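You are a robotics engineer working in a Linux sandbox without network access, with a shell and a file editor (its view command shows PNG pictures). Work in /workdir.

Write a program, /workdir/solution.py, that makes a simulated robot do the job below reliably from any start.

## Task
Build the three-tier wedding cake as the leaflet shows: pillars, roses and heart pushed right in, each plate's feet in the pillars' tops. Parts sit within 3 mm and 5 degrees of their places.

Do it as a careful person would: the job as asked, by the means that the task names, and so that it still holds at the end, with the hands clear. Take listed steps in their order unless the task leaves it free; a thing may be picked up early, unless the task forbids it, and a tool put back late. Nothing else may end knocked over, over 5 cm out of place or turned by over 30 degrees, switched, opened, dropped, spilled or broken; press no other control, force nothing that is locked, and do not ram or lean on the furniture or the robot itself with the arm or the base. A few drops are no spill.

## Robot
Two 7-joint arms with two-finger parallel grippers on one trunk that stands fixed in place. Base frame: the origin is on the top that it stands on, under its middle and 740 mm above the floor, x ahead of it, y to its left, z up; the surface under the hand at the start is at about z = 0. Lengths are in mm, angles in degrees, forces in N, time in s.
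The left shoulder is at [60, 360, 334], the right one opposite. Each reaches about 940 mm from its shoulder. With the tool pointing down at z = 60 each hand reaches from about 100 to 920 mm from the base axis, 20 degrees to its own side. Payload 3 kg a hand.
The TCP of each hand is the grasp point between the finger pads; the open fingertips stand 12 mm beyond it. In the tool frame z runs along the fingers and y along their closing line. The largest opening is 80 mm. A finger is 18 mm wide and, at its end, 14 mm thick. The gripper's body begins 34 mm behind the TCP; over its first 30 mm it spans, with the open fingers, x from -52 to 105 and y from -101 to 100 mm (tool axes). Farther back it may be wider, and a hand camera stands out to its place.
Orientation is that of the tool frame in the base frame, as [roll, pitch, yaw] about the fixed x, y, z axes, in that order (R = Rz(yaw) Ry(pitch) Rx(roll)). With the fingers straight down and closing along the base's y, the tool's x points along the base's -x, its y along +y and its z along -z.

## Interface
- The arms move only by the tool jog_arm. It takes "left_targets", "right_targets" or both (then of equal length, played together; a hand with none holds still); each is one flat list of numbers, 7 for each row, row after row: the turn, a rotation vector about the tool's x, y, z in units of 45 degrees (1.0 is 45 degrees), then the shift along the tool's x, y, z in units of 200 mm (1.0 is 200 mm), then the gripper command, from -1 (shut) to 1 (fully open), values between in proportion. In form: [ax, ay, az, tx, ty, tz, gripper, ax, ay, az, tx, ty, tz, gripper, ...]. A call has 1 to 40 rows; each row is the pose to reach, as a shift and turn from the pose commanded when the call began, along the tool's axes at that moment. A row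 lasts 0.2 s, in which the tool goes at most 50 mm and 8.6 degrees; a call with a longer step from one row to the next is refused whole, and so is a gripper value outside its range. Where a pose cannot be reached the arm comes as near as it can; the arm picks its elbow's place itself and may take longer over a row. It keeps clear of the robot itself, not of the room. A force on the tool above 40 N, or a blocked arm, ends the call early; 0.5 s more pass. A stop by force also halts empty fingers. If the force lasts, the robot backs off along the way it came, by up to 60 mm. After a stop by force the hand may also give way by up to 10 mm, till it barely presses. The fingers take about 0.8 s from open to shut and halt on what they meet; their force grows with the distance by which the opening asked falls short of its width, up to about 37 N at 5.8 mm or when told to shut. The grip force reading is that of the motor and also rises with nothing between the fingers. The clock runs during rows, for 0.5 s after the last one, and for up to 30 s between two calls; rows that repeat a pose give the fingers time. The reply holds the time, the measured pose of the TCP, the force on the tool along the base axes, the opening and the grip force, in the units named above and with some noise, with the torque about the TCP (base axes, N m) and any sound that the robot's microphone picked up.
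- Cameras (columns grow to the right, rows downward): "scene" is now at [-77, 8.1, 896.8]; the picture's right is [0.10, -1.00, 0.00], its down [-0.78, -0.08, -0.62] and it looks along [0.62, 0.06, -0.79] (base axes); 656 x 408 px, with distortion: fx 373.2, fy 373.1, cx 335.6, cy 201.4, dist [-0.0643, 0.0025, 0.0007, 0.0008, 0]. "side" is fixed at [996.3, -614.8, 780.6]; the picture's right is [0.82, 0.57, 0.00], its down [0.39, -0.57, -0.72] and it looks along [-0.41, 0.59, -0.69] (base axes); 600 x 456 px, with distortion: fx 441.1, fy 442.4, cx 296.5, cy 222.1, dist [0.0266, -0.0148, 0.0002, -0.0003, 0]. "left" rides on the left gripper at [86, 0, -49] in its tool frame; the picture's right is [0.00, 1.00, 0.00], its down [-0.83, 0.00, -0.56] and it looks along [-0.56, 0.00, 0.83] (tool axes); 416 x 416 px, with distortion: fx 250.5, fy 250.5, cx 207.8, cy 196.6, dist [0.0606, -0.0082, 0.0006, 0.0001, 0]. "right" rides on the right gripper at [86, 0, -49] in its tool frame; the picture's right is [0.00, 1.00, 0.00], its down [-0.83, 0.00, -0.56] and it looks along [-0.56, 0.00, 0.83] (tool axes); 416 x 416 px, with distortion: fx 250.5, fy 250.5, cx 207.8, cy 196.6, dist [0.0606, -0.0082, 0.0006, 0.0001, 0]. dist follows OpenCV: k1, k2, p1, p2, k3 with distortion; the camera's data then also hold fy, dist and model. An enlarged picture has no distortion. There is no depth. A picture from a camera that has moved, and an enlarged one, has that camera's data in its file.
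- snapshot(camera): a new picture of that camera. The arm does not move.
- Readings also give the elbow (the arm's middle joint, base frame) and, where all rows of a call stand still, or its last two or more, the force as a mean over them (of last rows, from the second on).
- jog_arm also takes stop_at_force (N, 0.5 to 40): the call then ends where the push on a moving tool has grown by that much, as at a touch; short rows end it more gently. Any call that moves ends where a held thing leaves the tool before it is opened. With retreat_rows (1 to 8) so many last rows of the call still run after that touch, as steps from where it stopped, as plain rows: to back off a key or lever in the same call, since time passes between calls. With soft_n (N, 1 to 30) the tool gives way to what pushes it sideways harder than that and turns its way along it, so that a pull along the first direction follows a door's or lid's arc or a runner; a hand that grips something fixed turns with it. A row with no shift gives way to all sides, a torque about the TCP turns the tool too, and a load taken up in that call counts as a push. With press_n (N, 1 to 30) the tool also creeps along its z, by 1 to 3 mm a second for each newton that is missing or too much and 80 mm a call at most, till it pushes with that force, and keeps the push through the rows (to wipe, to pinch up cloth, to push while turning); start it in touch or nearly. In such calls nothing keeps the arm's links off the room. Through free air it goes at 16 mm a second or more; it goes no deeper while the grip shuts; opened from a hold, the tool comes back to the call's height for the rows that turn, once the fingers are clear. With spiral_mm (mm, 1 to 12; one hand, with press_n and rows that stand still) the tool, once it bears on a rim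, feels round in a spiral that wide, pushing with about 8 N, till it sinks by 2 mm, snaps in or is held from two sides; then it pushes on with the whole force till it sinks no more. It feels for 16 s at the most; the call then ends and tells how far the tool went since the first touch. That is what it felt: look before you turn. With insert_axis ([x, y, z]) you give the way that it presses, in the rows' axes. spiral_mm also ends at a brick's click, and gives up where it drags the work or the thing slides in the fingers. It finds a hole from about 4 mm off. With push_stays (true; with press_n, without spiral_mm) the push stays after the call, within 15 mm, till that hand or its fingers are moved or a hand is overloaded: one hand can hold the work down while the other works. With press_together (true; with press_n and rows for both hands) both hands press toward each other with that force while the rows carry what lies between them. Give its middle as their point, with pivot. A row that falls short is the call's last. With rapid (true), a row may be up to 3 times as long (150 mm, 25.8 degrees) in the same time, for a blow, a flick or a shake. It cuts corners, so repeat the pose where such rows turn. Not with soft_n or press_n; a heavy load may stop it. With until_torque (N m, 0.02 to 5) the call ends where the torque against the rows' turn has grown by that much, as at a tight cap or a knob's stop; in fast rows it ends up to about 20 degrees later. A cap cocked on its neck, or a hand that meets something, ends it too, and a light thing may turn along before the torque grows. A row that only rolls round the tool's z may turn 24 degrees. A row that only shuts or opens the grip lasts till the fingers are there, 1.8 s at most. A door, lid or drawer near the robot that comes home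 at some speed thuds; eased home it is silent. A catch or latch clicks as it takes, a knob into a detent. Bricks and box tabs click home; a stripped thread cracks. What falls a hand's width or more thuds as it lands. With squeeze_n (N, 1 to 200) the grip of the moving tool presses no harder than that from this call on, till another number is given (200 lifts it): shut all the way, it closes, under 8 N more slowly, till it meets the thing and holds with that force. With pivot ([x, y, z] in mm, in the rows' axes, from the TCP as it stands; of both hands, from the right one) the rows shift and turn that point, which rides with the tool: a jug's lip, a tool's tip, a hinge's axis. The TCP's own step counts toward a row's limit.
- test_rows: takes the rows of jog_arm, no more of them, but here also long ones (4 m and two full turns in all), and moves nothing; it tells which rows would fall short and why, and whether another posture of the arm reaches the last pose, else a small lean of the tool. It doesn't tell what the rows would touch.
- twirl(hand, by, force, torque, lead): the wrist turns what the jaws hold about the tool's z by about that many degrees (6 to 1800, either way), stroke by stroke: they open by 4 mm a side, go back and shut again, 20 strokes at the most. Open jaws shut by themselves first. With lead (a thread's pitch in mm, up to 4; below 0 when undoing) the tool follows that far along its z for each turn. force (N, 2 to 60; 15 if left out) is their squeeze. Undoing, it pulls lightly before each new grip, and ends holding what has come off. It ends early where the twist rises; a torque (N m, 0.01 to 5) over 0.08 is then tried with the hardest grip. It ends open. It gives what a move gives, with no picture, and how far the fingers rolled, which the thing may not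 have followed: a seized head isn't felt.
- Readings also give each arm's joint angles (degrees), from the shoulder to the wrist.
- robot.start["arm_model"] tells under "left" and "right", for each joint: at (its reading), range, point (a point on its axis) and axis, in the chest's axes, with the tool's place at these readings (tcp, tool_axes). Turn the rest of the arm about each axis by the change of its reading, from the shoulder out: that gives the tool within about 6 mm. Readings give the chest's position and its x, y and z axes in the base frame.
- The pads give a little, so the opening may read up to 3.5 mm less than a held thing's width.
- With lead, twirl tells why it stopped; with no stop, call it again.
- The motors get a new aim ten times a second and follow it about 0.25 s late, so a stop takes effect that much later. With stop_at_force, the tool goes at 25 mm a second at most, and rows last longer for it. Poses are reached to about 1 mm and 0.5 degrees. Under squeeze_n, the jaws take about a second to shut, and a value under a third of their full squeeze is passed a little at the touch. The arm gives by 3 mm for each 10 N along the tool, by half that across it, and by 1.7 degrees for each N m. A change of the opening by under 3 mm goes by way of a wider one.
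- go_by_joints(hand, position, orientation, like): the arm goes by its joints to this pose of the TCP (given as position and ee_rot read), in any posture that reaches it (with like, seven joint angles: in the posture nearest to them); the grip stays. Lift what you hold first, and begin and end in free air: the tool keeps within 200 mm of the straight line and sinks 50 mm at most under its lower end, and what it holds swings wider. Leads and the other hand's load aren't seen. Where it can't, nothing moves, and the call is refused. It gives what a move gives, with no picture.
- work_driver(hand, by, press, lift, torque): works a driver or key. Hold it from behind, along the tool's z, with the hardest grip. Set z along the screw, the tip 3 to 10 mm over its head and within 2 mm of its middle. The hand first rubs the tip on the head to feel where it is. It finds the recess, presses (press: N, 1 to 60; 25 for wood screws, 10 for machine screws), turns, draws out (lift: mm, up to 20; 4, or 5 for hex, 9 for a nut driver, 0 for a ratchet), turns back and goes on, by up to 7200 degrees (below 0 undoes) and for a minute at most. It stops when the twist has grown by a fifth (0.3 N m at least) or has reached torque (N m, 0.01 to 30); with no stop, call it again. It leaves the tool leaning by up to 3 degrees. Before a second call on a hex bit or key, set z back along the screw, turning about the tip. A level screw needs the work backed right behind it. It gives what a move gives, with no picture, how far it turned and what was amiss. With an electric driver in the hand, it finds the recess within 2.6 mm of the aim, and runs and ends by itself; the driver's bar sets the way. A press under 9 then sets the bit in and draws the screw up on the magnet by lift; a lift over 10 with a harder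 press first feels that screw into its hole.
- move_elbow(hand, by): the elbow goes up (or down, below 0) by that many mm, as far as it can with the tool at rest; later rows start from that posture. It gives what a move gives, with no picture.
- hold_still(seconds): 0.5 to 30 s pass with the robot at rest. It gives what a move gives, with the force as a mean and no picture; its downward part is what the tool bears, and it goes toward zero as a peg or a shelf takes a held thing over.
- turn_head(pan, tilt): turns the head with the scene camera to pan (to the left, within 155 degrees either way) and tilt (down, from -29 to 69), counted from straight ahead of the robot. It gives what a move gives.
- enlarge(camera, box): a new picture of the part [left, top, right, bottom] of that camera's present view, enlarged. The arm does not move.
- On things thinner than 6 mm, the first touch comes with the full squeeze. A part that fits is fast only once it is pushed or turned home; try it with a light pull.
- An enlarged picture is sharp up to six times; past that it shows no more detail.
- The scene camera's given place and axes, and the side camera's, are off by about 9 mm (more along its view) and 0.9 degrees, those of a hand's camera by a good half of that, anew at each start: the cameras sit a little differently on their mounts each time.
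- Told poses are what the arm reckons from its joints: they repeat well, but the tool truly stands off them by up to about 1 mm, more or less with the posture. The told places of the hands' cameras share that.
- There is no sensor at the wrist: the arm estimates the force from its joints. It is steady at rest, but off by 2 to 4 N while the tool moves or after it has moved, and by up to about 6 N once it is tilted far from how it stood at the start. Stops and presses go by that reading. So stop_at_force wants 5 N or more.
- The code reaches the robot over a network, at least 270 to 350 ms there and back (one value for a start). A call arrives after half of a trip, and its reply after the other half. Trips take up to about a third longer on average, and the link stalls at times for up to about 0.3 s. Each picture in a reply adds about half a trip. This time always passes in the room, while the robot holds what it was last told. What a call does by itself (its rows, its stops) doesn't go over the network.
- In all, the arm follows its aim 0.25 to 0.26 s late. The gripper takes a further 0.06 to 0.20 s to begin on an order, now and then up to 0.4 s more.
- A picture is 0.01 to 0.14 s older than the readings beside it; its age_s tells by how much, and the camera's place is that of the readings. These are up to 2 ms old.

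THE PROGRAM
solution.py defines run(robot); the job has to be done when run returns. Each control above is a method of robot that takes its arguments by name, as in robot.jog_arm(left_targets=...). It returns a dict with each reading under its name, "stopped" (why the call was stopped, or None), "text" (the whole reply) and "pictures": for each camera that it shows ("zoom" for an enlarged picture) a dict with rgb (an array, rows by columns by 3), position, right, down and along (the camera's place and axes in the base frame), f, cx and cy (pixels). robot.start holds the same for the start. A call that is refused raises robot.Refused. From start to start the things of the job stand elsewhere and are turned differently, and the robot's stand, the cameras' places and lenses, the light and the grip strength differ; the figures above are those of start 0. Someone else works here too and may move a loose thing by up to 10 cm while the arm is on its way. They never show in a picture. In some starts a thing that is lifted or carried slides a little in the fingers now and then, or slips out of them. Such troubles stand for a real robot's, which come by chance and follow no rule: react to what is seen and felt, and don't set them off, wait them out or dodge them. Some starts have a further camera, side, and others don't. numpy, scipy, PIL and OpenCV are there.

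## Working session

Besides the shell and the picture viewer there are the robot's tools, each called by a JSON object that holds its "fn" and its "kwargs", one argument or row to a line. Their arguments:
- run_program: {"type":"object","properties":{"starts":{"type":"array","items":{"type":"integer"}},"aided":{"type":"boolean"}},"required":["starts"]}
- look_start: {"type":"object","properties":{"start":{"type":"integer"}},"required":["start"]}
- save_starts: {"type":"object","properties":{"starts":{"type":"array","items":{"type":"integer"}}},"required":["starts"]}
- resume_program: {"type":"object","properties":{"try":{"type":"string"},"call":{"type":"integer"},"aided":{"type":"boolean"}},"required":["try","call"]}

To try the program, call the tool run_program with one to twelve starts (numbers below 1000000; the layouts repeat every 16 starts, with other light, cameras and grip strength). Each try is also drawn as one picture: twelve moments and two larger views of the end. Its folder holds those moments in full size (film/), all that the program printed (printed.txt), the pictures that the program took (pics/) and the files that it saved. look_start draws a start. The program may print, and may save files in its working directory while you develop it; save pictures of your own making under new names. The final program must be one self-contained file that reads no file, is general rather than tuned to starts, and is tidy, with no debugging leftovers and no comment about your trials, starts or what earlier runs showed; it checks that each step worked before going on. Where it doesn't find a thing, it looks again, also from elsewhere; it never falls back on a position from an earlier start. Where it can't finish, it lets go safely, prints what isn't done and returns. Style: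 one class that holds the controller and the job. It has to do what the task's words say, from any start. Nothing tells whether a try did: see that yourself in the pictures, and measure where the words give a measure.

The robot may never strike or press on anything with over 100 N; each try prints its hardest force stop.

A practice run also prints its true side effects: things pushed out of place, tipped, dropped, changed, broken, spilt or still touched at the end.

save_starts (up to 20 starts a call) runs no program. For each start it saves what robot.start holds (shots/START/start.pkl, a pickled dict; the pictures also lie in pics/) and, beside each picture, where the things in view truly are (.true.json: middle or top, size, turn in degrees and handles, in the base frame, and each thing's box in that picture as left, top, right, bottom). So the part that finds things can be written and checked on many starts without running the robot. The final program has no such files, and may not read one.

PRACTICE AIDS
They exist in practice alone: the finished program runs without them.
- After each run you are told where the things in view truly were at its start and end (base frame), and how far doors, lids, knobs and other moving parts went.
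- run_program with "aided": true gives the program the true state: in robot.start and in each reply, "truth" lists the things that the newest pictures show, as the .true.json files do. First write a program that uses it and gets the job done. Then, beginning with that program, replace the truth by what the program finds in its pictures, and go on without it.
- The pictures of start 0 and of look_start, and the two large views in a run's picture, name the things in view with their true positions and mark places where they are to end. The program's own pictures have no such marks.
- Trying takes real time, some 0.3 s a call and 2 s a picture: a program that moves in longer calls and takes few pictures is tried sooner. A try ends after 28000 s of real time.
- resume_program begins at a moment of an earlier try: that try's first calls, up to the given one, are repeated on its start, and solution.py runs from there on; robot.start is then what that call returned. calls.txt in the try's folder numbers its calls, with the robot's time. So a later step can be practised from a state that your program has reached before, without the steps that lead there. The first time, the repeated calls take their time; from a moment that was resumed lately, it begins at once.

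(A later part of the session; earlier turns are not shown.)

{"fn": "run_program", "kwargs": {
  "starts": [112000,128001,144002,160003,176014],
  "aided": false
}}

```text
start 112000: the program ran to its end; ended at 796 s after 390 calls; force stops 0; side effects: none; picture: runs/043_start112000/film.png
truly, at the start (base frame, mm): middle cake tier middle [502.0, 390.0, 62.0], turned 110.0 degrees; top cake tier middle [517.0, -131.0, 57.0], turned 102.0 degrees; heart topper middle [696.0, 487.0, 60.0], turned 92.0 degrees; tall white pillar middle [733.0, -332.0, 13.0], turned -105.0 degrees; short gold pillar middle [807.0, -311.0, 37.0], turned -36.0 degrees; sugar rose middle [701.0, 295.0, 47.0], turned 92.0 degrees; tall white pillar middle [722.0, -202.0, 56.0], turned 82.0 degrees; short gold pillar middle [782.0, -211.0, 53.0], turned 82.0 degrees; sugar rose middle [699.0, 359.0, 47.0], turned 92.0 degrees; tall white pillar middle [731.0, -140.0, 56.0], turned 82.0 degrees; short gold pillar middle [790.0, -148.0, 53.0], turned 82.0 degrees; sugar rose middle [697.0, 423.0, 47.0], turned 92.0 degrees; narrow wooden riser middle [517.0, -131.0, 18.0], turned 102.0 degrees; pillar block middle [752.0, -207.0, 22.0], turned 82.0 degrees; bottom cake tier middle [615.0, 100.0, 44.0], turned 90.0 degrees; wedding cake leaflet middle [293.0, -147.0, 133.0], turned 86.0 degrees
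truly, at the end (base frame, mm): middle cake tier middle [615.0, 101.0, 174.0], turned 89.0 degrees; top cake tier middle [615.0, 101.0, 273.0], turned 90.0 degrees; heart topper middle [615.0, 100.0, 317.0], turned 90.0 degrees; tall white pillar middle [567.0, 100.0, 100.0], turned 61.0 degrees; short gold pillar middle [583.0, 101.0, 216.0], turned 8.0 degrees; sugar rose middle [694.0, 100.0, 91.0], turned 92.0 degrees; tall white pillar middle [639.0, 141.0, 100.0], turned 113.0 degrees; short gold pillar middle [630.0, 73.0, 216.0], turned 112.0 degrees; sugar rose middle [576.0, 168.0, 91.0], turned 62.0 degrees; tall white pillar middle [639.0, 58.0, 100.0], turned 97.0 degrees; short gold pillar middle [631.0, 128.0, 216.0], turned 97.0 degrees; sugar rose middle [575.0, 31.0, 91.0], turned 62.0 degrees
The cake is built.

start 128001: the program ran to its end; ended at 700 s after 362 calls; force stops 0; side effects: none; picture: runs/043_start128001/film.png
truly, at the start (base frame, mm): middle cake tier middle [520.0, 293.0, 62.0], turned 89.0 degrees; top cake tier middle [547.0, -233.0, 57.0], turned 123.0 degrees; heart topper middle [768.0, 461.0, 60.0], turned 96.0 degrees; tall white pillar middle [687.0, -266.0, 56.0], turned 89.0 degrees; short gold pillar middle [747.0, -267.0, 53.0], turned 89.0 degrees; sugar rose middle [786.0, 270.0, 47.0], turned 96.0 degrees; tall white pillar middle [689.0, -203.0, 56.0], turned 89.0 degrees; short gold pillar middle [749.0, -204.0, 53.0], turned 89.0 degrees; sugar rose middle [780.0, 334.0, 47.0], turned 96.0 degrees; tall white pillar middle [690.0, -140.0, 56.0], turned 89.0 degrees; short gold pillar middle [750.0, -141.0, 53.0], turned 89.0 degrees; sugar rose middle [774.0, 398.0, 47.0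], turned 96.0 degrees; wedding cake leaflet middle [341.0, -340.0, 133.0], turned 87.0 degrees; narrow wooden riser middle [547.0, -233.0, 18.0], turned 123.0 degrees; bottom cake tier middle [615.0, 50.0, 44.0], turned 90.0 degrees; wide wooden riser middle [520.0, 293.0, 18.0], turned 89.0 degrees
truly, at the end (base frame, mm): middle cake tier middle [615.0, 50.0, 174.0], turned 91.0 degrees; top cake tier middle [614.0, 50.0, 273.0], turned 91.0 degrees; heart topper middle [614.0, 51.0, 317.0], turned 90.0 degrees; tall white pillar middle [639.0, 9.0, 100.0], turned 119.0 degrees; short gold pillar middle [631.0, 23.0, 216.0], turned 115.0 degrees; sugar rose middle [576.0, 119.0, 91.0], turned 81.0 degrees; tall white pillar middle [567.0, 50.0, 100.0], turned 118.0 degrees; short gold pillar middle [583.0, 50.0, 216.0], turned 59.0 degrees; sugar rose middle [694.0, 50.0, 91.0], turned 81.0 degrees; tall white pillar middle [639.0, 92.0, 100.0], turned 104.0 degrees; short gold pillar middle [630.0, 78.0, 216.0], turned 103.0 degrees; sugar rose middle [576.0, -18.0, 91.0], turned 51.0 degrees; wedding cake leaflet middle [341.0, -340.0, 133.0], turned 87.0 degrees
Setback: the top tier's feet are not over the pillars
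The cake is built.

start 144002: the program ran to its end; ended at 1042 s after 480 calls; force stops 0; side effects: none; picture: runs/043_start144002/film.png
truly, at the start (base frame, mm): middle cake tier middle [496.0, 309.0, 62.0], turned 96.0 degrees; top cake tier middle [524.0, -166.0, 57.0], turned 97.0 degrees; heart topper middle [739.0, 471.0, 60.0], turned 102.0 degrees; tall white pillar middle [750.0, -355.0, 13.0], turned 62.0 degrees; short gold pillar middle [721.0, -272.0, 53.0], turned 69.0 degrees; sugar rose middle [779.0, 283.0, 47.0], turned 102.0 degrees; tall white pillar middle [687.0, -192.0, 56.0], turned 69.0 degrees; short gold pillar middle [743.0, -213.0, 53.0], turned 69.0 degrees; sugar rose middle [766.0, 345.0, 47.0], turned 102.0 degrees; tall white pillar middle [709.0, -133.0, 56.0], turned 69.0 degrees; short gold pillar middle [765.0, -155.0, 53.0], turned 69.0 degrees; sugar rose middle [752.0, 408.0, 47.0], turned 102.0 degrees; pillar block middle [715.0, -203.0, 22.0], turned 69.0 degrees; narrow wooden riser middle [524.0, -166.0, 18.0], turned 97.0 degrees; bottom cake tier middle [615.0, 50.0, 44.0], turned 90.0 degrees; wedding cake leaflet middle [340.0, -152.0, 133.0], turned 92.0 degrees
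truly, at the end (base frame, mm): middle cake tier middle [614.0, 50.0, 174.0], turned 91.0 degrees; top cake tier middle [615.0, 50.0, 273.0], turned 91.0 degrees; heart topper middle [615.0, 50.0, 317.0], turned 90.0 degrees; tall white pillar middle [567.0, 50.0, 100.0], turned -147.0 degrees; short gold pillar middle [630.0, 78.0, 216.0], turned 89.0 degrees; sugar rose middle [575.0, -18.0, 91.0], turned 72.0 degrees; tall white pillar middle [638.0, 92.0, 100.0], turned 98.0 degrees; short gold pillar middle [631.0, 22.0, 216.0], turned 97.0 degrees; sugar rose middle [575.0, 119.0, 91.0], turned 72.0 degrees; tall white pillar middle [639.0, 9.0, 100.0], turned 84.0 degrees; short gold pillar middle [583.0, 49.0, 216.0], turned 68.0 degrees; sugar rose middle [694.0, 50.0, 91.0], turned 87.0 degrees
Setback: the right hand did not get across: stopped in row 35 (right hand): the held thing left the tool; the commanded pose is now the measured one
Setback: no tall pillar was found
Setback: no tall pillar was found
The cake is built.

start 160003: the program ran to its end; ended at 799 s after 391 calls; force stops 0; side effects: none; picture: runs/043_start160003/film.png
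truly, at the start (base frame, mm): middle cake tier middle [506.0, 318.0, 62.0], turned 68.0 degrees; top cake tier middle [545.0, -232.0, 57.0], turned 62.0 degrees; heart topper middle [699.0, 470.0, 60.0], turned 92.0 degrees; tall white pillar middle [701.0, -292.0, 56.0], turned 107.0 degrees; short gold pillar middle [758.0, -275.0, 53.0], turned 107.0 degrees; sugar rose middle [707.0, 278.0, 47.0], turned 92.0 degrees; tall white pillar middle [683.0, -232.0, 56.0], turned 107.0 degrees; short gold pillar middle [740.0, -214.0, 53.0], turned 107.0 degrees; sugar rose middle [704.0, 342.0, 47.0], turned 92.0 degrees; tall white pillar middle [665.0, -171.0, 56.0], turned 107.0 degrees; short gold pillar middle [692.0, -113.0, 37.0], turned 119.0 degrees; sugar rose middle [702.0, 406.0, 47.0], turned 92.0 degrees; wedding cake leaflet middle [347.0, -290.0, 133.0], turned 93.0 degrees; bottom cake tier middle [615.0, 50.0, 44.0], turned 90.0 degrees; narrow wooden riser middle [545.0, -232.0, 18.0], turned 62.0 degrees; pillar block middle [711.0, -223.0, 22.0], turned 107.0 degrees
truly, at the end (base frame, mm): middle cake tier middle [614.0, 50.0, 174.0], turned 91.0 degrees; top cake tier middle [614.0, 50.0, 273.0], turned 90.0 degrees; heart topper middle [614.0, 50.0, 317.0], turned 90.0 degrees; tall white pillar middle [638.0, 92.0, 100.0], turned 137.0 degrees; short gold pillar middle [630.0, 79.0, 216.0], turned 136.0 degrees; sugar rose middle [576.0, -18.0, 91.0], turned 62.0 degrees; tall white pillar middle [567.0, 50.0, 100.0], turned 138.0 degrees; short gold pillar middle [630.0, 23.0, 216.0], turned 122.0 degrees; sugar rose middle [576.0, 118.0, 91.0], turned 62.0 degrees; tall white pillar middle [639.0, 8.0, 100.0], turned 121.0 degrees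; short gold pillar middle [583.0, 50.0, 216.0], turned -166.0 degrees; sugar rose middle [694.0, 50.0, 91.0], turned 62.0 degrees; wedding cake leaflet middle [347.0, -290.0, 133.0], turned 93.0 degrees
Setback: the heart is no longer where it was
The cake is built.

start 176014: the program ran to its end; ended at 963 s after 447 calls; force stops 0; side effects: none; picture: runs/043_start176014/film.png
truly, at the start (base frame, mm): middle cake tier middle [551.0, 288.0, 62.0], turned 108.0 degrees; top cake tier middle [559.0, -233.0, 57.0], turned 93.0 degrees; heart topper middle [709.0, 430.0, 60.0], turned 99.0 degrees; tall white pillar middle [741.0, -316.0, 56.0], turned 123.0 degrees; short gold pillar middle [747.0, -372.0, 13.0], turned -25.0 degrees; sugar rose middle [739.0, 240.0, 47.0], turned 99.0 degrees; tall white pillar middle [705.0, -220.0, 56.0], turned 110.0 degrees; short gold pillar middle [761.0, -199.0, 53.0], turned 110.0 degrees; sugar rose middle [729.0, 304.0, 47.0], turned 99.0 degrees; tall white pillar middle [580.0, -130.0, 13.0], turned -138.0 degrees; short gold pillar middle [677.0, -78.0, 18.0], turned -164.0 degrees; sugar rose middle [719.0, 367.0, 47.0], turned 99.0 degrees; bottom cake tier middle [615.0, 50.0, 44.0], turned 90.0 degrees; wedding cake leaflet middle [331.0, -134.0, 133.0], turned 104.0 degrees; wide wooden riser middle [551.0, 288.0, 18.0], turned 108.0 degrees; narrow wooden riser middle [559.0, -233.0, 18.0], turned 93.0 degrees
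truly, at the end (base frame, mm): middle cake tier middle [615.0, 49.0, 174.0], turned 90.0 degrees; top cake tier middle [615.0, 49.0, 273.0], turned 89.0 degrees; heart topper middle [615.0, 49.0, 317.0], turned 91.0 degrees; tall white pillar middle [639.0, 8.0, 100.0], turned 151.0 degrees; short gold pillar middle [584.0, 49.0, 216.0], turned 144.0 degrees; sugar rose middle [575.0, 118.0, 91.0], turned 83.0 degrees; tall white pillar middle [639.0, 91.0, 100.0], turned 141.0 degrees; short gold pillar middle [632.0, 76.0, 216.0], turned 122.0 degrees; sugar rose middle [576.0, -18.0, 91.0], turned 63.0 degrees; tall white pillar middle [567.0, 50.0, 100.0], turned 26.0 degrees; short gold pillar middle [630.0, 21.0, 216.0], turned -158.0 degrees; sugar rose middle [694.0, 50.0, 91.0], turned 84.0 degrees
The cake is built.
```

View /workdir/runs/043_start144002/film.png

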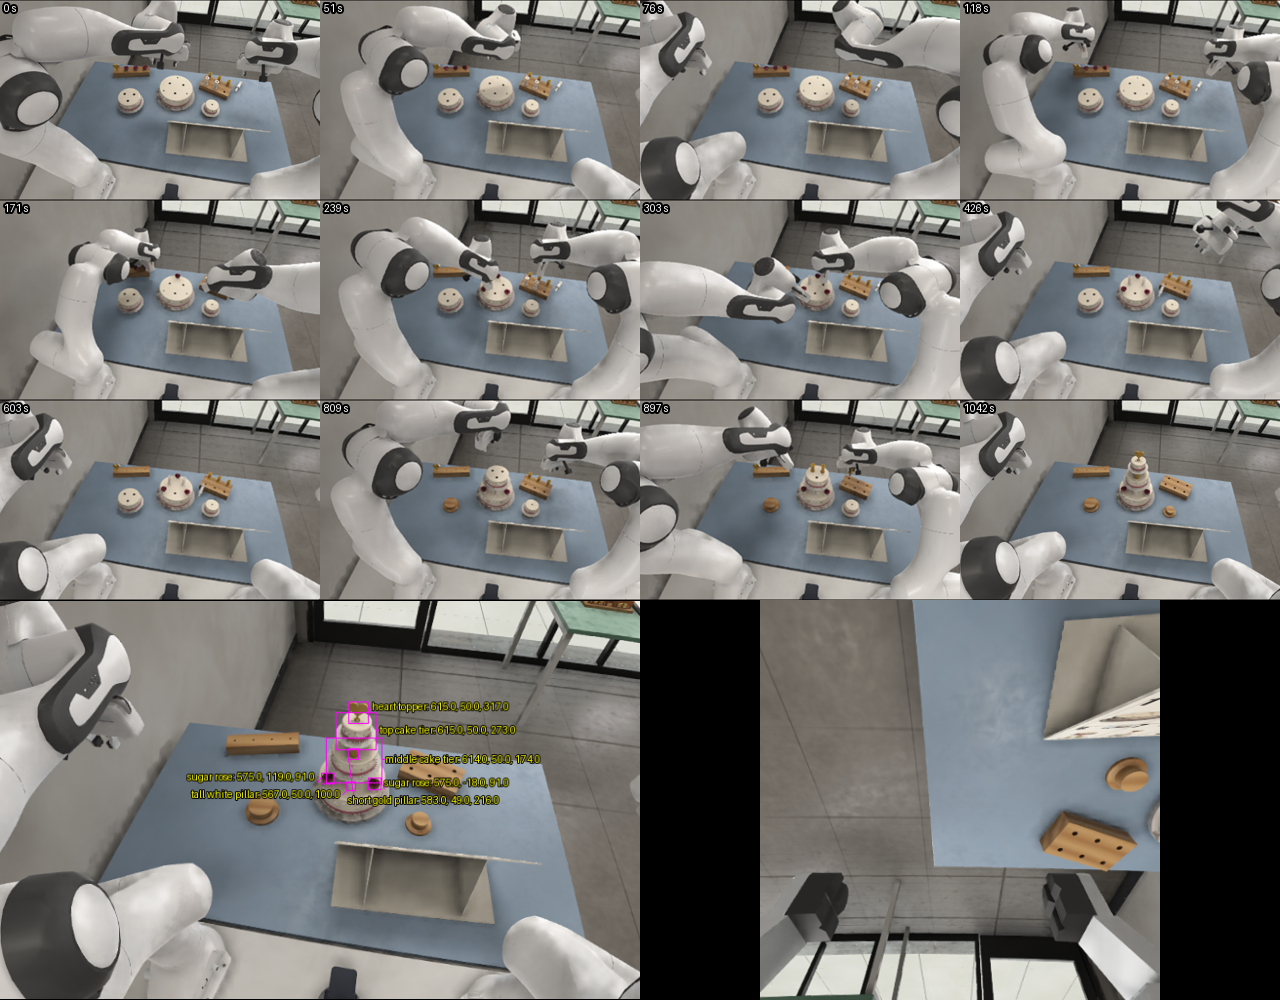

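```bash
cd /workdir && cat runs/043_start144002/printed.txt; echo; grep -n -i "left the tool\|thud\|sound" runs/043_start144002/calls.txt | head; sed -n 1,90p runs/043_start144002/calls.txt | cut -c1-170; ls runs/043_start144002/pics | head -80
```

```text
Setback: the right hand did not get across: stopped in row 35 (right hand): the held thing left the tool; the commanded pose is now the measured one
Setback: no tall pillar was found
Setback: no tall pillar was found
The cake is built.

1 3.7 s jog_arm
2 4.0 s enlarge
3 8.5 s jog_arm
4 10.3 s go_by_joints
5 19.2 s jog_arm
6 21.6 s jog_arm
7 21.9 s enlarge
8 25.4 s jog_arm
9 25.7 s enlarge
10 28.9 s jog_arm
11 29.2 s enlarge
12 31.9 s jog_arm
13 32.2 s enlarge
14 35.0 s jog_arm
15 35.3 s enlarge
16 42.4 s jog_arm
17 45.0 s go_by_joints
18 51.0 s jog_arm
19 51.3 s enlarge
20 54.1 s jog_arm
21 54.5 s enlarge
22 57.9 s jog_arm
23 58.2 s enlarge
24 61.2 s jog_arm
25 61.6 s enlarge
26 64.0 s jog_arm
27 64.3 s enlarge
28 70.0 s jog_arm
29 71.8 s go_by_joints
30 76.0 s jog_arm
31 76.3 s enlarge
32 77.1 s enlarge
33 77.7 s enlarge
34 78.5 s enlarge
35 79.2 s enlarge
36 80.1 s enlarge
37 80.7 s enlarge
38 81.2 s enlarge
39 84.1 s enlarge
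40 84.7 s enlarge
41 85.4 s enlarge
42 89.7 s jog_arm
43 90.0 s enlarge
44 90.8 s enlarge
45 92.0 s enlarge
46 92.9 s enlarge
47 93.4 s enlarge
48 94.0 s enlarge
49 94.8 s enlarge
50 97.1 s jog_arm
51 97.4 s enlarge
52 98.5 s enlarge
53 103.0 s jog_arm
54 104.2 s jog_arm
55 104.5 s enlarge
56 109.6 s jog_arm
57 110.8 s jog_arm
58 111.1 s enlarge
59 117.9 s jog_arm
60 119.1 s jog_arm
61 119.4 s enlarge
62 121.1 s jog_arm
63 121.4 s enlarge
64 122.9 s jog_arm
65 124.9 s jog_arm
66 127.7 s jog_arm
67 129.0 s hold_still
68 131.9 s jog_arm
69 136.1 s jog_arm
70 140.1 s jog_arm
71 141.7 s go_by_joints
72 142.9 s jog_arm
73 143.2 s enlarge
74 143.7 s enlarge
75 146.2 s jog_arm
76 146.5 s enlarge
77 147.0 s enlarge
78 151.5 s jog_arm
79 152.7 s jog_arm
80 154.3 s jog_arm
81 154.6 s enlarge
82 155.0 s enlarge
83 161.4 s jog_arm
84 162.8 s jog_arm
85 163.1 s enlarge
86 164.8 s jog_arm
87 165.1 s enlarge
88 166.6 s jog_arm
89 168.6 s jog_arm
90 171.4 s jog_arm
000_left.json
000_left.png
000_right.json
000_right.png
000_scene.json
000_scene.png
000_side.json
000_side.png
002_zoom.json
002_zoom.png
009_zoom.json
009_zoom.png
012_zoom.json
012_zoom.png
014_zoom.json
014_zoom.png
017_zoom.json
017_zoom.png
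019_zoom.json
019_zoom.png
025_zoom.json
025_zoom.png
027_zoom.json
027_zoom.png
030_zoom.json
030_zoom.png
032_zoom.json
032_zoom.png
035_zoom.json
035_zoom.png
041_zoom.json
041_zoom.png
042_zoom.json
042_zoom.png
043_zoom.json
043_zoom.png
044_zoom.json
044_zoom.png
045_zoom.json
045_zoom.png
046_zoom.json
046_zoom.png
047_zoom.json
047_zoom.png
048_zoom.json
048_zoom.png
050_zoom.json
050_zoom.png
051_zoom.json
051_zoom.png
052_zoom.json
052_zoom.png
055_zoom.json
055_zoom.png
056_zoom.json
056_zoom.png
057_zoom.json
057_zoom.png
058_zoom.json
058_zoom.png
059_zoom.json
059_zoom.png
060_zoom.json
060_zoom.png
061_zoom.json
061_zoom.png
064_zoom.json
064_zoom.png
065_zoom.json
065_zoom.png
069_zoom.json
069_zoom.png
073_zoom.json
073_zoom.png
077_zoom.json
077_zoom.png
079_zoom.json
079_zoom.png
092_zoom.json
092_zoom.png
```

```bash
cd /workdir && sed -n 170,330p runs/043_start144002/calls.txt | awk '{printf "%s:%s:%s  ", $1,$2,$4} END{print ""}'; ls runs/043_start144002/pics/*.png | sed 's/.*\///' | tr '\n' ' '; ls runs/043_start144002/film
```

```text
170:312.2:jog_arm  171:312.5:enlarge  172:312.9:enlarge  173:321.0:jog_arm  174:322.4:jog_arm  175:322.7:enlarge  176:324.4:jog_arm  177:324.7:enlarge  178:326.2:jog_arm  179:328.4:jog_arm  180:331.0:jog_arm  181:332.3:hold_still  182:335.7:jog_arm  183:340.8:jog_arm  184:342.4:jog_arm  185:343.9:jog_arm  186:346.2:jog_arm  187:347.4:jog_arm  188:349.2:jog_arm  189:352.2:jog_arm  190:353.4:jog_arm  191:353.7:enlarge  192:358.6:jog_arm  193:359.8:jog_arm  194:360.1:enlarge  195:367.3:jog_arm  196:369.4:go_by_joints  197:370.8:jog_arm  198:371.1:enlarge  199:372.7:jog_arm  200:373.0:enlarge  201:374.5:jog_arm  202:376.5:jog_arm  203:379.5:jog_arm  204:380.8:hold_still  205:384.2:jog_arm  206:387.0:jog_arm  207:394.9:jog_arm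  208:396.2:hold_still  209:397.6:jog_arm  210:398.8:jog_arm  211:401.2:jog_arm  212:401.5:enlarge  213:407.6:jog_arm  214:409.0:go_by_joints  215:412.5:jog_arm  216:412.8:enlarge  217:420.3:jog_arm  218:422.2:go_by_joints  219:425.9:jog_arm  220:426.2:enlarge  221:427.7:enlarge  222:428.2:enlarge  223:432.4:jog_arm  224:432.7:enlarge  225:434.3:enlarge  226:443.4:jog_arm  227:446.4:jog_arm  228:446.7:enlarge  229:452.5:jog_arm  230:452.8:enlarge  231:462.4:enlarge  232:465.9:jog_arm  233:467.1:jog_arm  234:467.4:enlarge  235:474.1:jog_arm  236:475.3:jog_arm  237:475.6:enlarge  238:483.7:jog_arm  239:486.3:jog_arm  240:486.6:enlarge  241:491.9:jog_arm  242:493.5:go_by_joints  243:498.1:jog_arm  244:498.4:enlarge  245:505.4:jog_arm  246:510.1:jog_arm  247:510.4:enlarge  248:518.7:jog_arm  249:519.0:enlarge  250:523.7:jog_arm  251:524.0:enlarge  252:527.0:jog_arm  253:528.9:go_by_joints  254:529.2:enlarge  255:540.6:enlarge  256:545.8:jog_arm  257:547.5:go_by_joints  258:552.6:jog_arm  259:553.8:jog_arm  260:554.1:enlarge  261:558.2:jog_arm  262:560.1:go_by_joints  263:561.3:jog_arm  264:561.6:enlarge  265:568.1:jog_arm  266:569.5:go_by_joints  267:575.0:jog_arm  268:575.3:enlarge  269:581.5:jog_arm  270:586.4:jog_arm  271:586.7:enlarge  272:592.2:jog_arm  273:596.6:jog_arm  274:596.9:enlarge  275:603.0:jog_arm  276:607.2:jog_arm  277:607.5:enlarge  278:612.9:jog_arm  279:613.2:enlarge  280:614.5:enlarge  281:617.0:jog_arm  282:617.3:enlarge  283:618.5:enlarge  284:619.0:enlarge  285:622.1:jog_arm  286:622.4:enlarge  287:627.1:jog_arm  288:628.3:jog_arm  289:628.6:enlarge  290:634.3:jog_arm  291:635.5:jog_arm  292:635.8:enlarge  293:637.4:jog_arm  294:637.7:enlarge  295:639.2:jog_arm  296:641.4:jog_arm  297:644.2:jog_arm  298:645.5:hold_still  299:649.0:jog_arm  300:652.9:jog_arm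  301:657.3:jog_arm  302:659.8:go_by_joints  303:661.2:jog_arm  304:661.5:enlarge  305:661.9:enlarge  306:664.1:jog_arm  307:664.4:enlarge  308:664.9:enlarge  309:670.0:jog_arm  310:671.1:jog_arm  311:673.0:jog_arm  312:673.2:enlarge  313:673.7:enlarge  314:678.0:jog_arm  315:679.4:go_by_joints  316:682.5:jog_arm  317:685.1:go_by_joints  318:685.4:enlarge  319:693.0:jog_arm  320:694.9:go_by_joints  321:697.7:jog_arm  322:698.0:enlarge  323:727.1:jog_arm  324:728.5:jog_arm  325:735.0:jog_arm  326:736.9:go_by_joints  327:738.3:jog_arm  328:738.6:enlarge  329:739.1:enlarge  330:740.8:jog_arm  
000_left.png 000_right.png 000_scene.png 000_side.png 002_zoom.png 009_zoom.png 012_zoom.png 014_zoom.png 017_zoom.png 019_zoom.png 025_zoom.png 027_zoom.png 030_zoom.png 032_zoom.png 035_zoom.png 041_zoom.png 042_zoom.png 043_zoom.png 044_zoom.png 045_zoom.png 046_zoom.png 047_zoom.png 048_zoom.png 050_zoom.png 051_zoom.png 052_zoom.png 055_zoom.png 056_zoom.png 057_zoom.png 058_zoom.png 059_zoom.png 060_zoom.png 061_zoom.png 064_zoom.png 065_zoom.png 069_zoom.png 073_zoom.png 077_zoom.png 079_zoom.png 092_zoom.png 093_zoom.png 095_zoom.png 096_zoom.png 101_zoom.png 102_zoom.png 106_zoom.png 108_zoom.png 119_zoom.png 120_zoom.png 122_zoom.png 123_zoom.png 128_zoom.png 129_zoom.png 133_zoom.png 135_zoom.png 145_zoom.png 146_zoom.png 149_zoom.png 150_zoom.png 154_zoom.png 155_zoom.png 158_zoom.png 160_zoom.png 170_zoom.png 171_zoom.png 173_zoom.png 174_zoom.png 179_zoom.png 180_zoom.png 182_zoom.png 184_zoom.png 194_zoom.png 195_zoom.png 198_zoom.png 199_zoom.png 203_zoom.png 204_zoom.png 208_zoom.png 210_zoom.png 225_zoom.png 229_zoom.png 233_zoom.png 235_zoom.png 249_zoom.png 253_zoom.png 258_zoom.png 259_zoom.png 260_zoom.png 262_zoom.png 263_zoom.png 266_zoom.png 269_zoom.png 270_zoom.png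 273_zoom.png 276_zoom.png 280_zoom.png 284_zoom.png 288_zoom.png 290_zoom.png 292_zoom.png 295_zoom.png 296_zoom.png 302_zoom.png 306_zoom.png 311_zoom.png 314_zoom.png 317_zoom.png 321_zoom.png 323_zoom.png 324_zoom.png 326_zoom.png 327_zoom.png 328_zoom.png 330_zoom.png 333_zoom.png 337_zoom.png 339_zoom.png 349_zoom.png 350_zoom.png 352_zoom.png 353_zoom.png 358_zoom.png 359_zoom.png 364_zoom.png 368_zoom.png 375_zoom.png 376_zoom.png 383_zoom.png 384_zoom.png 388_zoom.png 389_zoom.png 393_zoom.png 394_zoom.png 397_zoom.png 401_zoom.png 405_zoom.png 407_zoom.png 415_zoom.png 416_zoom.png 418_zoom.png 419_zoom.png 423_zoom.png 424_zoom.png 427_zoom.png 429_zoom.png 438_zoom.png 439_zoom.png 441_zoom.png 442_zoom.png 446_zoom.png 447_zoom.png 450_zoom.png 452_zoom.png 462_zoom.png 463_zoom.png 465_zoom.png 466_zoom.png 470_zoom.png 471_zoom.png 475_zoom.png 479_zoom.png 481_zoom.png 484_zoom.png 493_zoom.png 494_zoom.png 496_zoom.png 497_zoom.png 503_zoom.png 506_zoom.png 508_zoom.png 510_zoom.png 520_zoom.png 521_zoom.png 523_zoom.png 524_zoom.png 528_zoom.png 529_zoom.png 00_0s.png
01_51s.png
02_76s.png
03_118s.png
04_171s.png
05_239s.png
06_303s.png
07_426s.png
08_603s.png
09_809s.png
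10_897s.png
11_1042s.png
```

```bash
cd /workdir && wc -l src/* && grep -n "def " solution.py
```

```text
  139 src/a_head.py
  118 src/b_kinds.py
  330 src/c_motion.py
  173 src/d_look.py
  192 src/e_fit.py
  176 src/f_find.py
  337 src/g_pegs.py
  252 src/h_tiers.py
   59 src/i_job.py
    4 src/z_run.py
 1780 total
16:def frame(at=(0, 0, 0), yaw=0, pitch=0, roll=0):
23:def twist(motion):
33:def moved(pose, by):
39:def carry(pose, points):
44:def turn_between(a, b):
49:def apart(a, b):
53:def line(a, b, step=45, turn=8):
61:def glide(a, b):
67:def spun(pose, toward):
72:def tilt(pose):
77:def heading(vector):
81:def wrap(angle, period=360):
85:def ring(radius, count, z=0, start=0):
90:def lattice(*axes):
94:def shell(low, high, spacing, margin):
101:def box(pose, half):
105:def drum(pose, radius, low, high, pad=0):
110:def distance(solid, points):
142:def turned(*profile, at=(0, 0, 0)):
147:def slab(pose, half):
151:def kind(name, colour, pieces, solids, stances, **more):
165:def grounded(sort, stance):
170:def grips_across(height, width, opening, spins, leans=(0, 15, 30, 42, 52, 62, 75, 90), cost=0, final=True):
181:def peg_part(name, colour, pieces, peg, lying, **more):
190:def pillar(name, colour, peg, height, **more):
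204:def tier(name, radius, height, plate, top, sockets, feet=0, riser=0, base=4, **more):
218:def block(name, half):
265:    def __init__(self, robot):
275:    def describe_arm(self, hand):
295:    def call(self, control, **arguments):
301:    def tool(self, hand):
305:    def joints(self, hand):
308:    def gap(self, hand):
311:    def jog(self, paths, step=45, turn=8, rest=1, **options):
336:    def move(self, hand, *path, **options):
340:    def ease(self, hand, *path, **options):
345:    def grip(self, hand, gap, force=200):
357:    def forward(self, hand, joints):
368:    def inverse(self, hand, goal, joints, swivel=None):
387:    def roll(self, hand, pose):
392:    def postures(self, hand, goal):
408:    def follow(self, hand, poses, joints):
420:    def limbs(self, hand, joints):
429:    def gripper_solids(pose, gap):
435:    def arm_solids(self, hand, joints=None, pad=20):
445:    def solids(thing):
449:    def clutter(self, *spared):
453:    def obstacles(self, *spared):
458:    def hand_points(gap, load=None):
466:    def clearance(balls, solids, pose=np.eye(4), enough=40):
476:    def plan(self, hand, options, solids, gap=None, spare=10, every_posture=False):
504:    def effort(self, hand, pose):
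511:    def route(self, hand, goal, joints, solids):
516:        def room(q):
546:    def travel(self, hand, goal, joints, first=True):
570:    def parking(hand, height=420):
573:    def is_parked(self, hand):
576:    def park(self, hand, first=True):
580:    def go(self, hand, option):
591:    def photo(self, hand, point=None, size=0):
610:    def rectify(self, view):
617:    def project(view, points):
622:    def unproject(view, pixels, z):
628:    def sample(image, pixels, outside=0):
633:    def viewpoints(self, hand, point, slants, ranges, solids, yaws=range(0, 360, 30), near=25):
648:    def look(self, hand, point, size, slants=(34, 20, 48), ranges=(230, 290), at=None, **more):
657:    def look_twice(self, point, size, at):
668:    def holes(self, view, z):
697:    def triangle(holes, radius, tolerance=0.08):
708:    def sight_cake(self, view):
725:    def calibrate(self, hand, tier):
742:        def misfit(x):
764:    def colour(self, view, name):
779:    def edges(self, view, name, blur):
781:        def slopes(image):
792:    def visible(self, view, points, solids):
808:    def outline(self, view, sort, pose, solids):
837:    def match(self, view, sort, poses, outline, blur):
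847:    def fit(self, sort, pose, views, spread, solids, axes=np.eye(4), rounds=10):
875:    def quality(self, sort, pose, views, solids):
891:    def accounted_for(self, view, colour):
901:    def guesses(self, sort, view, levels):
929:    def search_top(self, sort, tier, views):
942:    def search(self, sort, view, count, levels):
956:    def having(self, sort):
959:    def add(self, sort, pose, placed=False):
963:    def forget(self, thing):
967:    def centre(sort, pose):
970:    def carriers(self, sort):
973:    def missing(self, sort):
977:    def nearer_first(point):
980:    def take_stock(self, view, sorts, levels):
1000:    def covered(self, view, points, thing):
1007:    def slack(sort, pose, across, up):
1012:    def tour(self):
1023:    def scan(self, sorts):
1036:    def study(self, part):
1062:    def squared(sort, pose):
1066:    def refit(self, thing, views):
1077:    def survey(self):
1082:    def loose(self, sort):
1092:    def orient(self):
1107:    def find_cake(self):
1114:        def paleness(poses, points):
1132:    def approach(self, hand, thing, grip):
1141:    def approaches(self, hand, thing):
1150:    def holds(self, hand):
1154:    def take(self, hand, thing, option):
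1178:    def let_go(self, hand, back=60):
1185:    def free_spots(self):
1194:    def set_down(self, hand):
1220:    def stroke(self, part, pose, step, side):
1238:    def drag(self, part, way):
1259:    def elbow_room(self, part):
1263:    def shift(self, part):
1283:    def make_room(self):
1297:    def free_holes(self, sort):
1302:    def insertions(self, hand, sort, grasp, gap):
1317:    def choose_grip(self, part, tolls):
1332:    def fetch(self, sort):
1345:    def post_lookout(self, hand, work, point, tier, slants, turns=range(0, 360, 15)):
1360:    def hole_offset(self, view, tier, near, solids):
1373:    def gauge(self, hand, views):
1387:    def insert(self, hand):
1397:        def pictures(height):
1412:        def tool_at(height):
1438:    def check_part(self, sort, views, seat):
1448:    def review(self, sort):
1460:    def mount_part(self, sort):
1469:    def measure(self, tier, view):
1487:    def locate(self, tier, *levels):
1506:    def tier_seat(self, sort):
1513:    def check_tier(self, tier):
1523:    def confirm(self, sort):
1530:    def waiting_tier(self, sort):
1539:    def leave_riser(self, tier):
1544:    def cradle(pose, hold, out):
1554:    def best_cradle(self, tier, stages):
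1580:    def sag(self, hand, pose):
1592:    def mount_middle(self, sort):
1608:        def both(poses, out=snug, **options):
1612:        def sags(pose):
1615:        def squeeze(pose, out=snug):
1618:        def loosen(pose):
1623:        def leave(pose):
1626:        def give_up(pose, reason):
1666:    def feet_show(self, before, after, pose):
1672:    def placings(self, hand, grasp):
1681:    def mount_top(self, sort):
1721:    def recover(self):
1735:    def persist(self, step, *arguments, tries=10):
1748:    def withdraw(self, hand):
1753:    def clear_hands(self):
1760:    def build(self):
1779:def run(robot):
```

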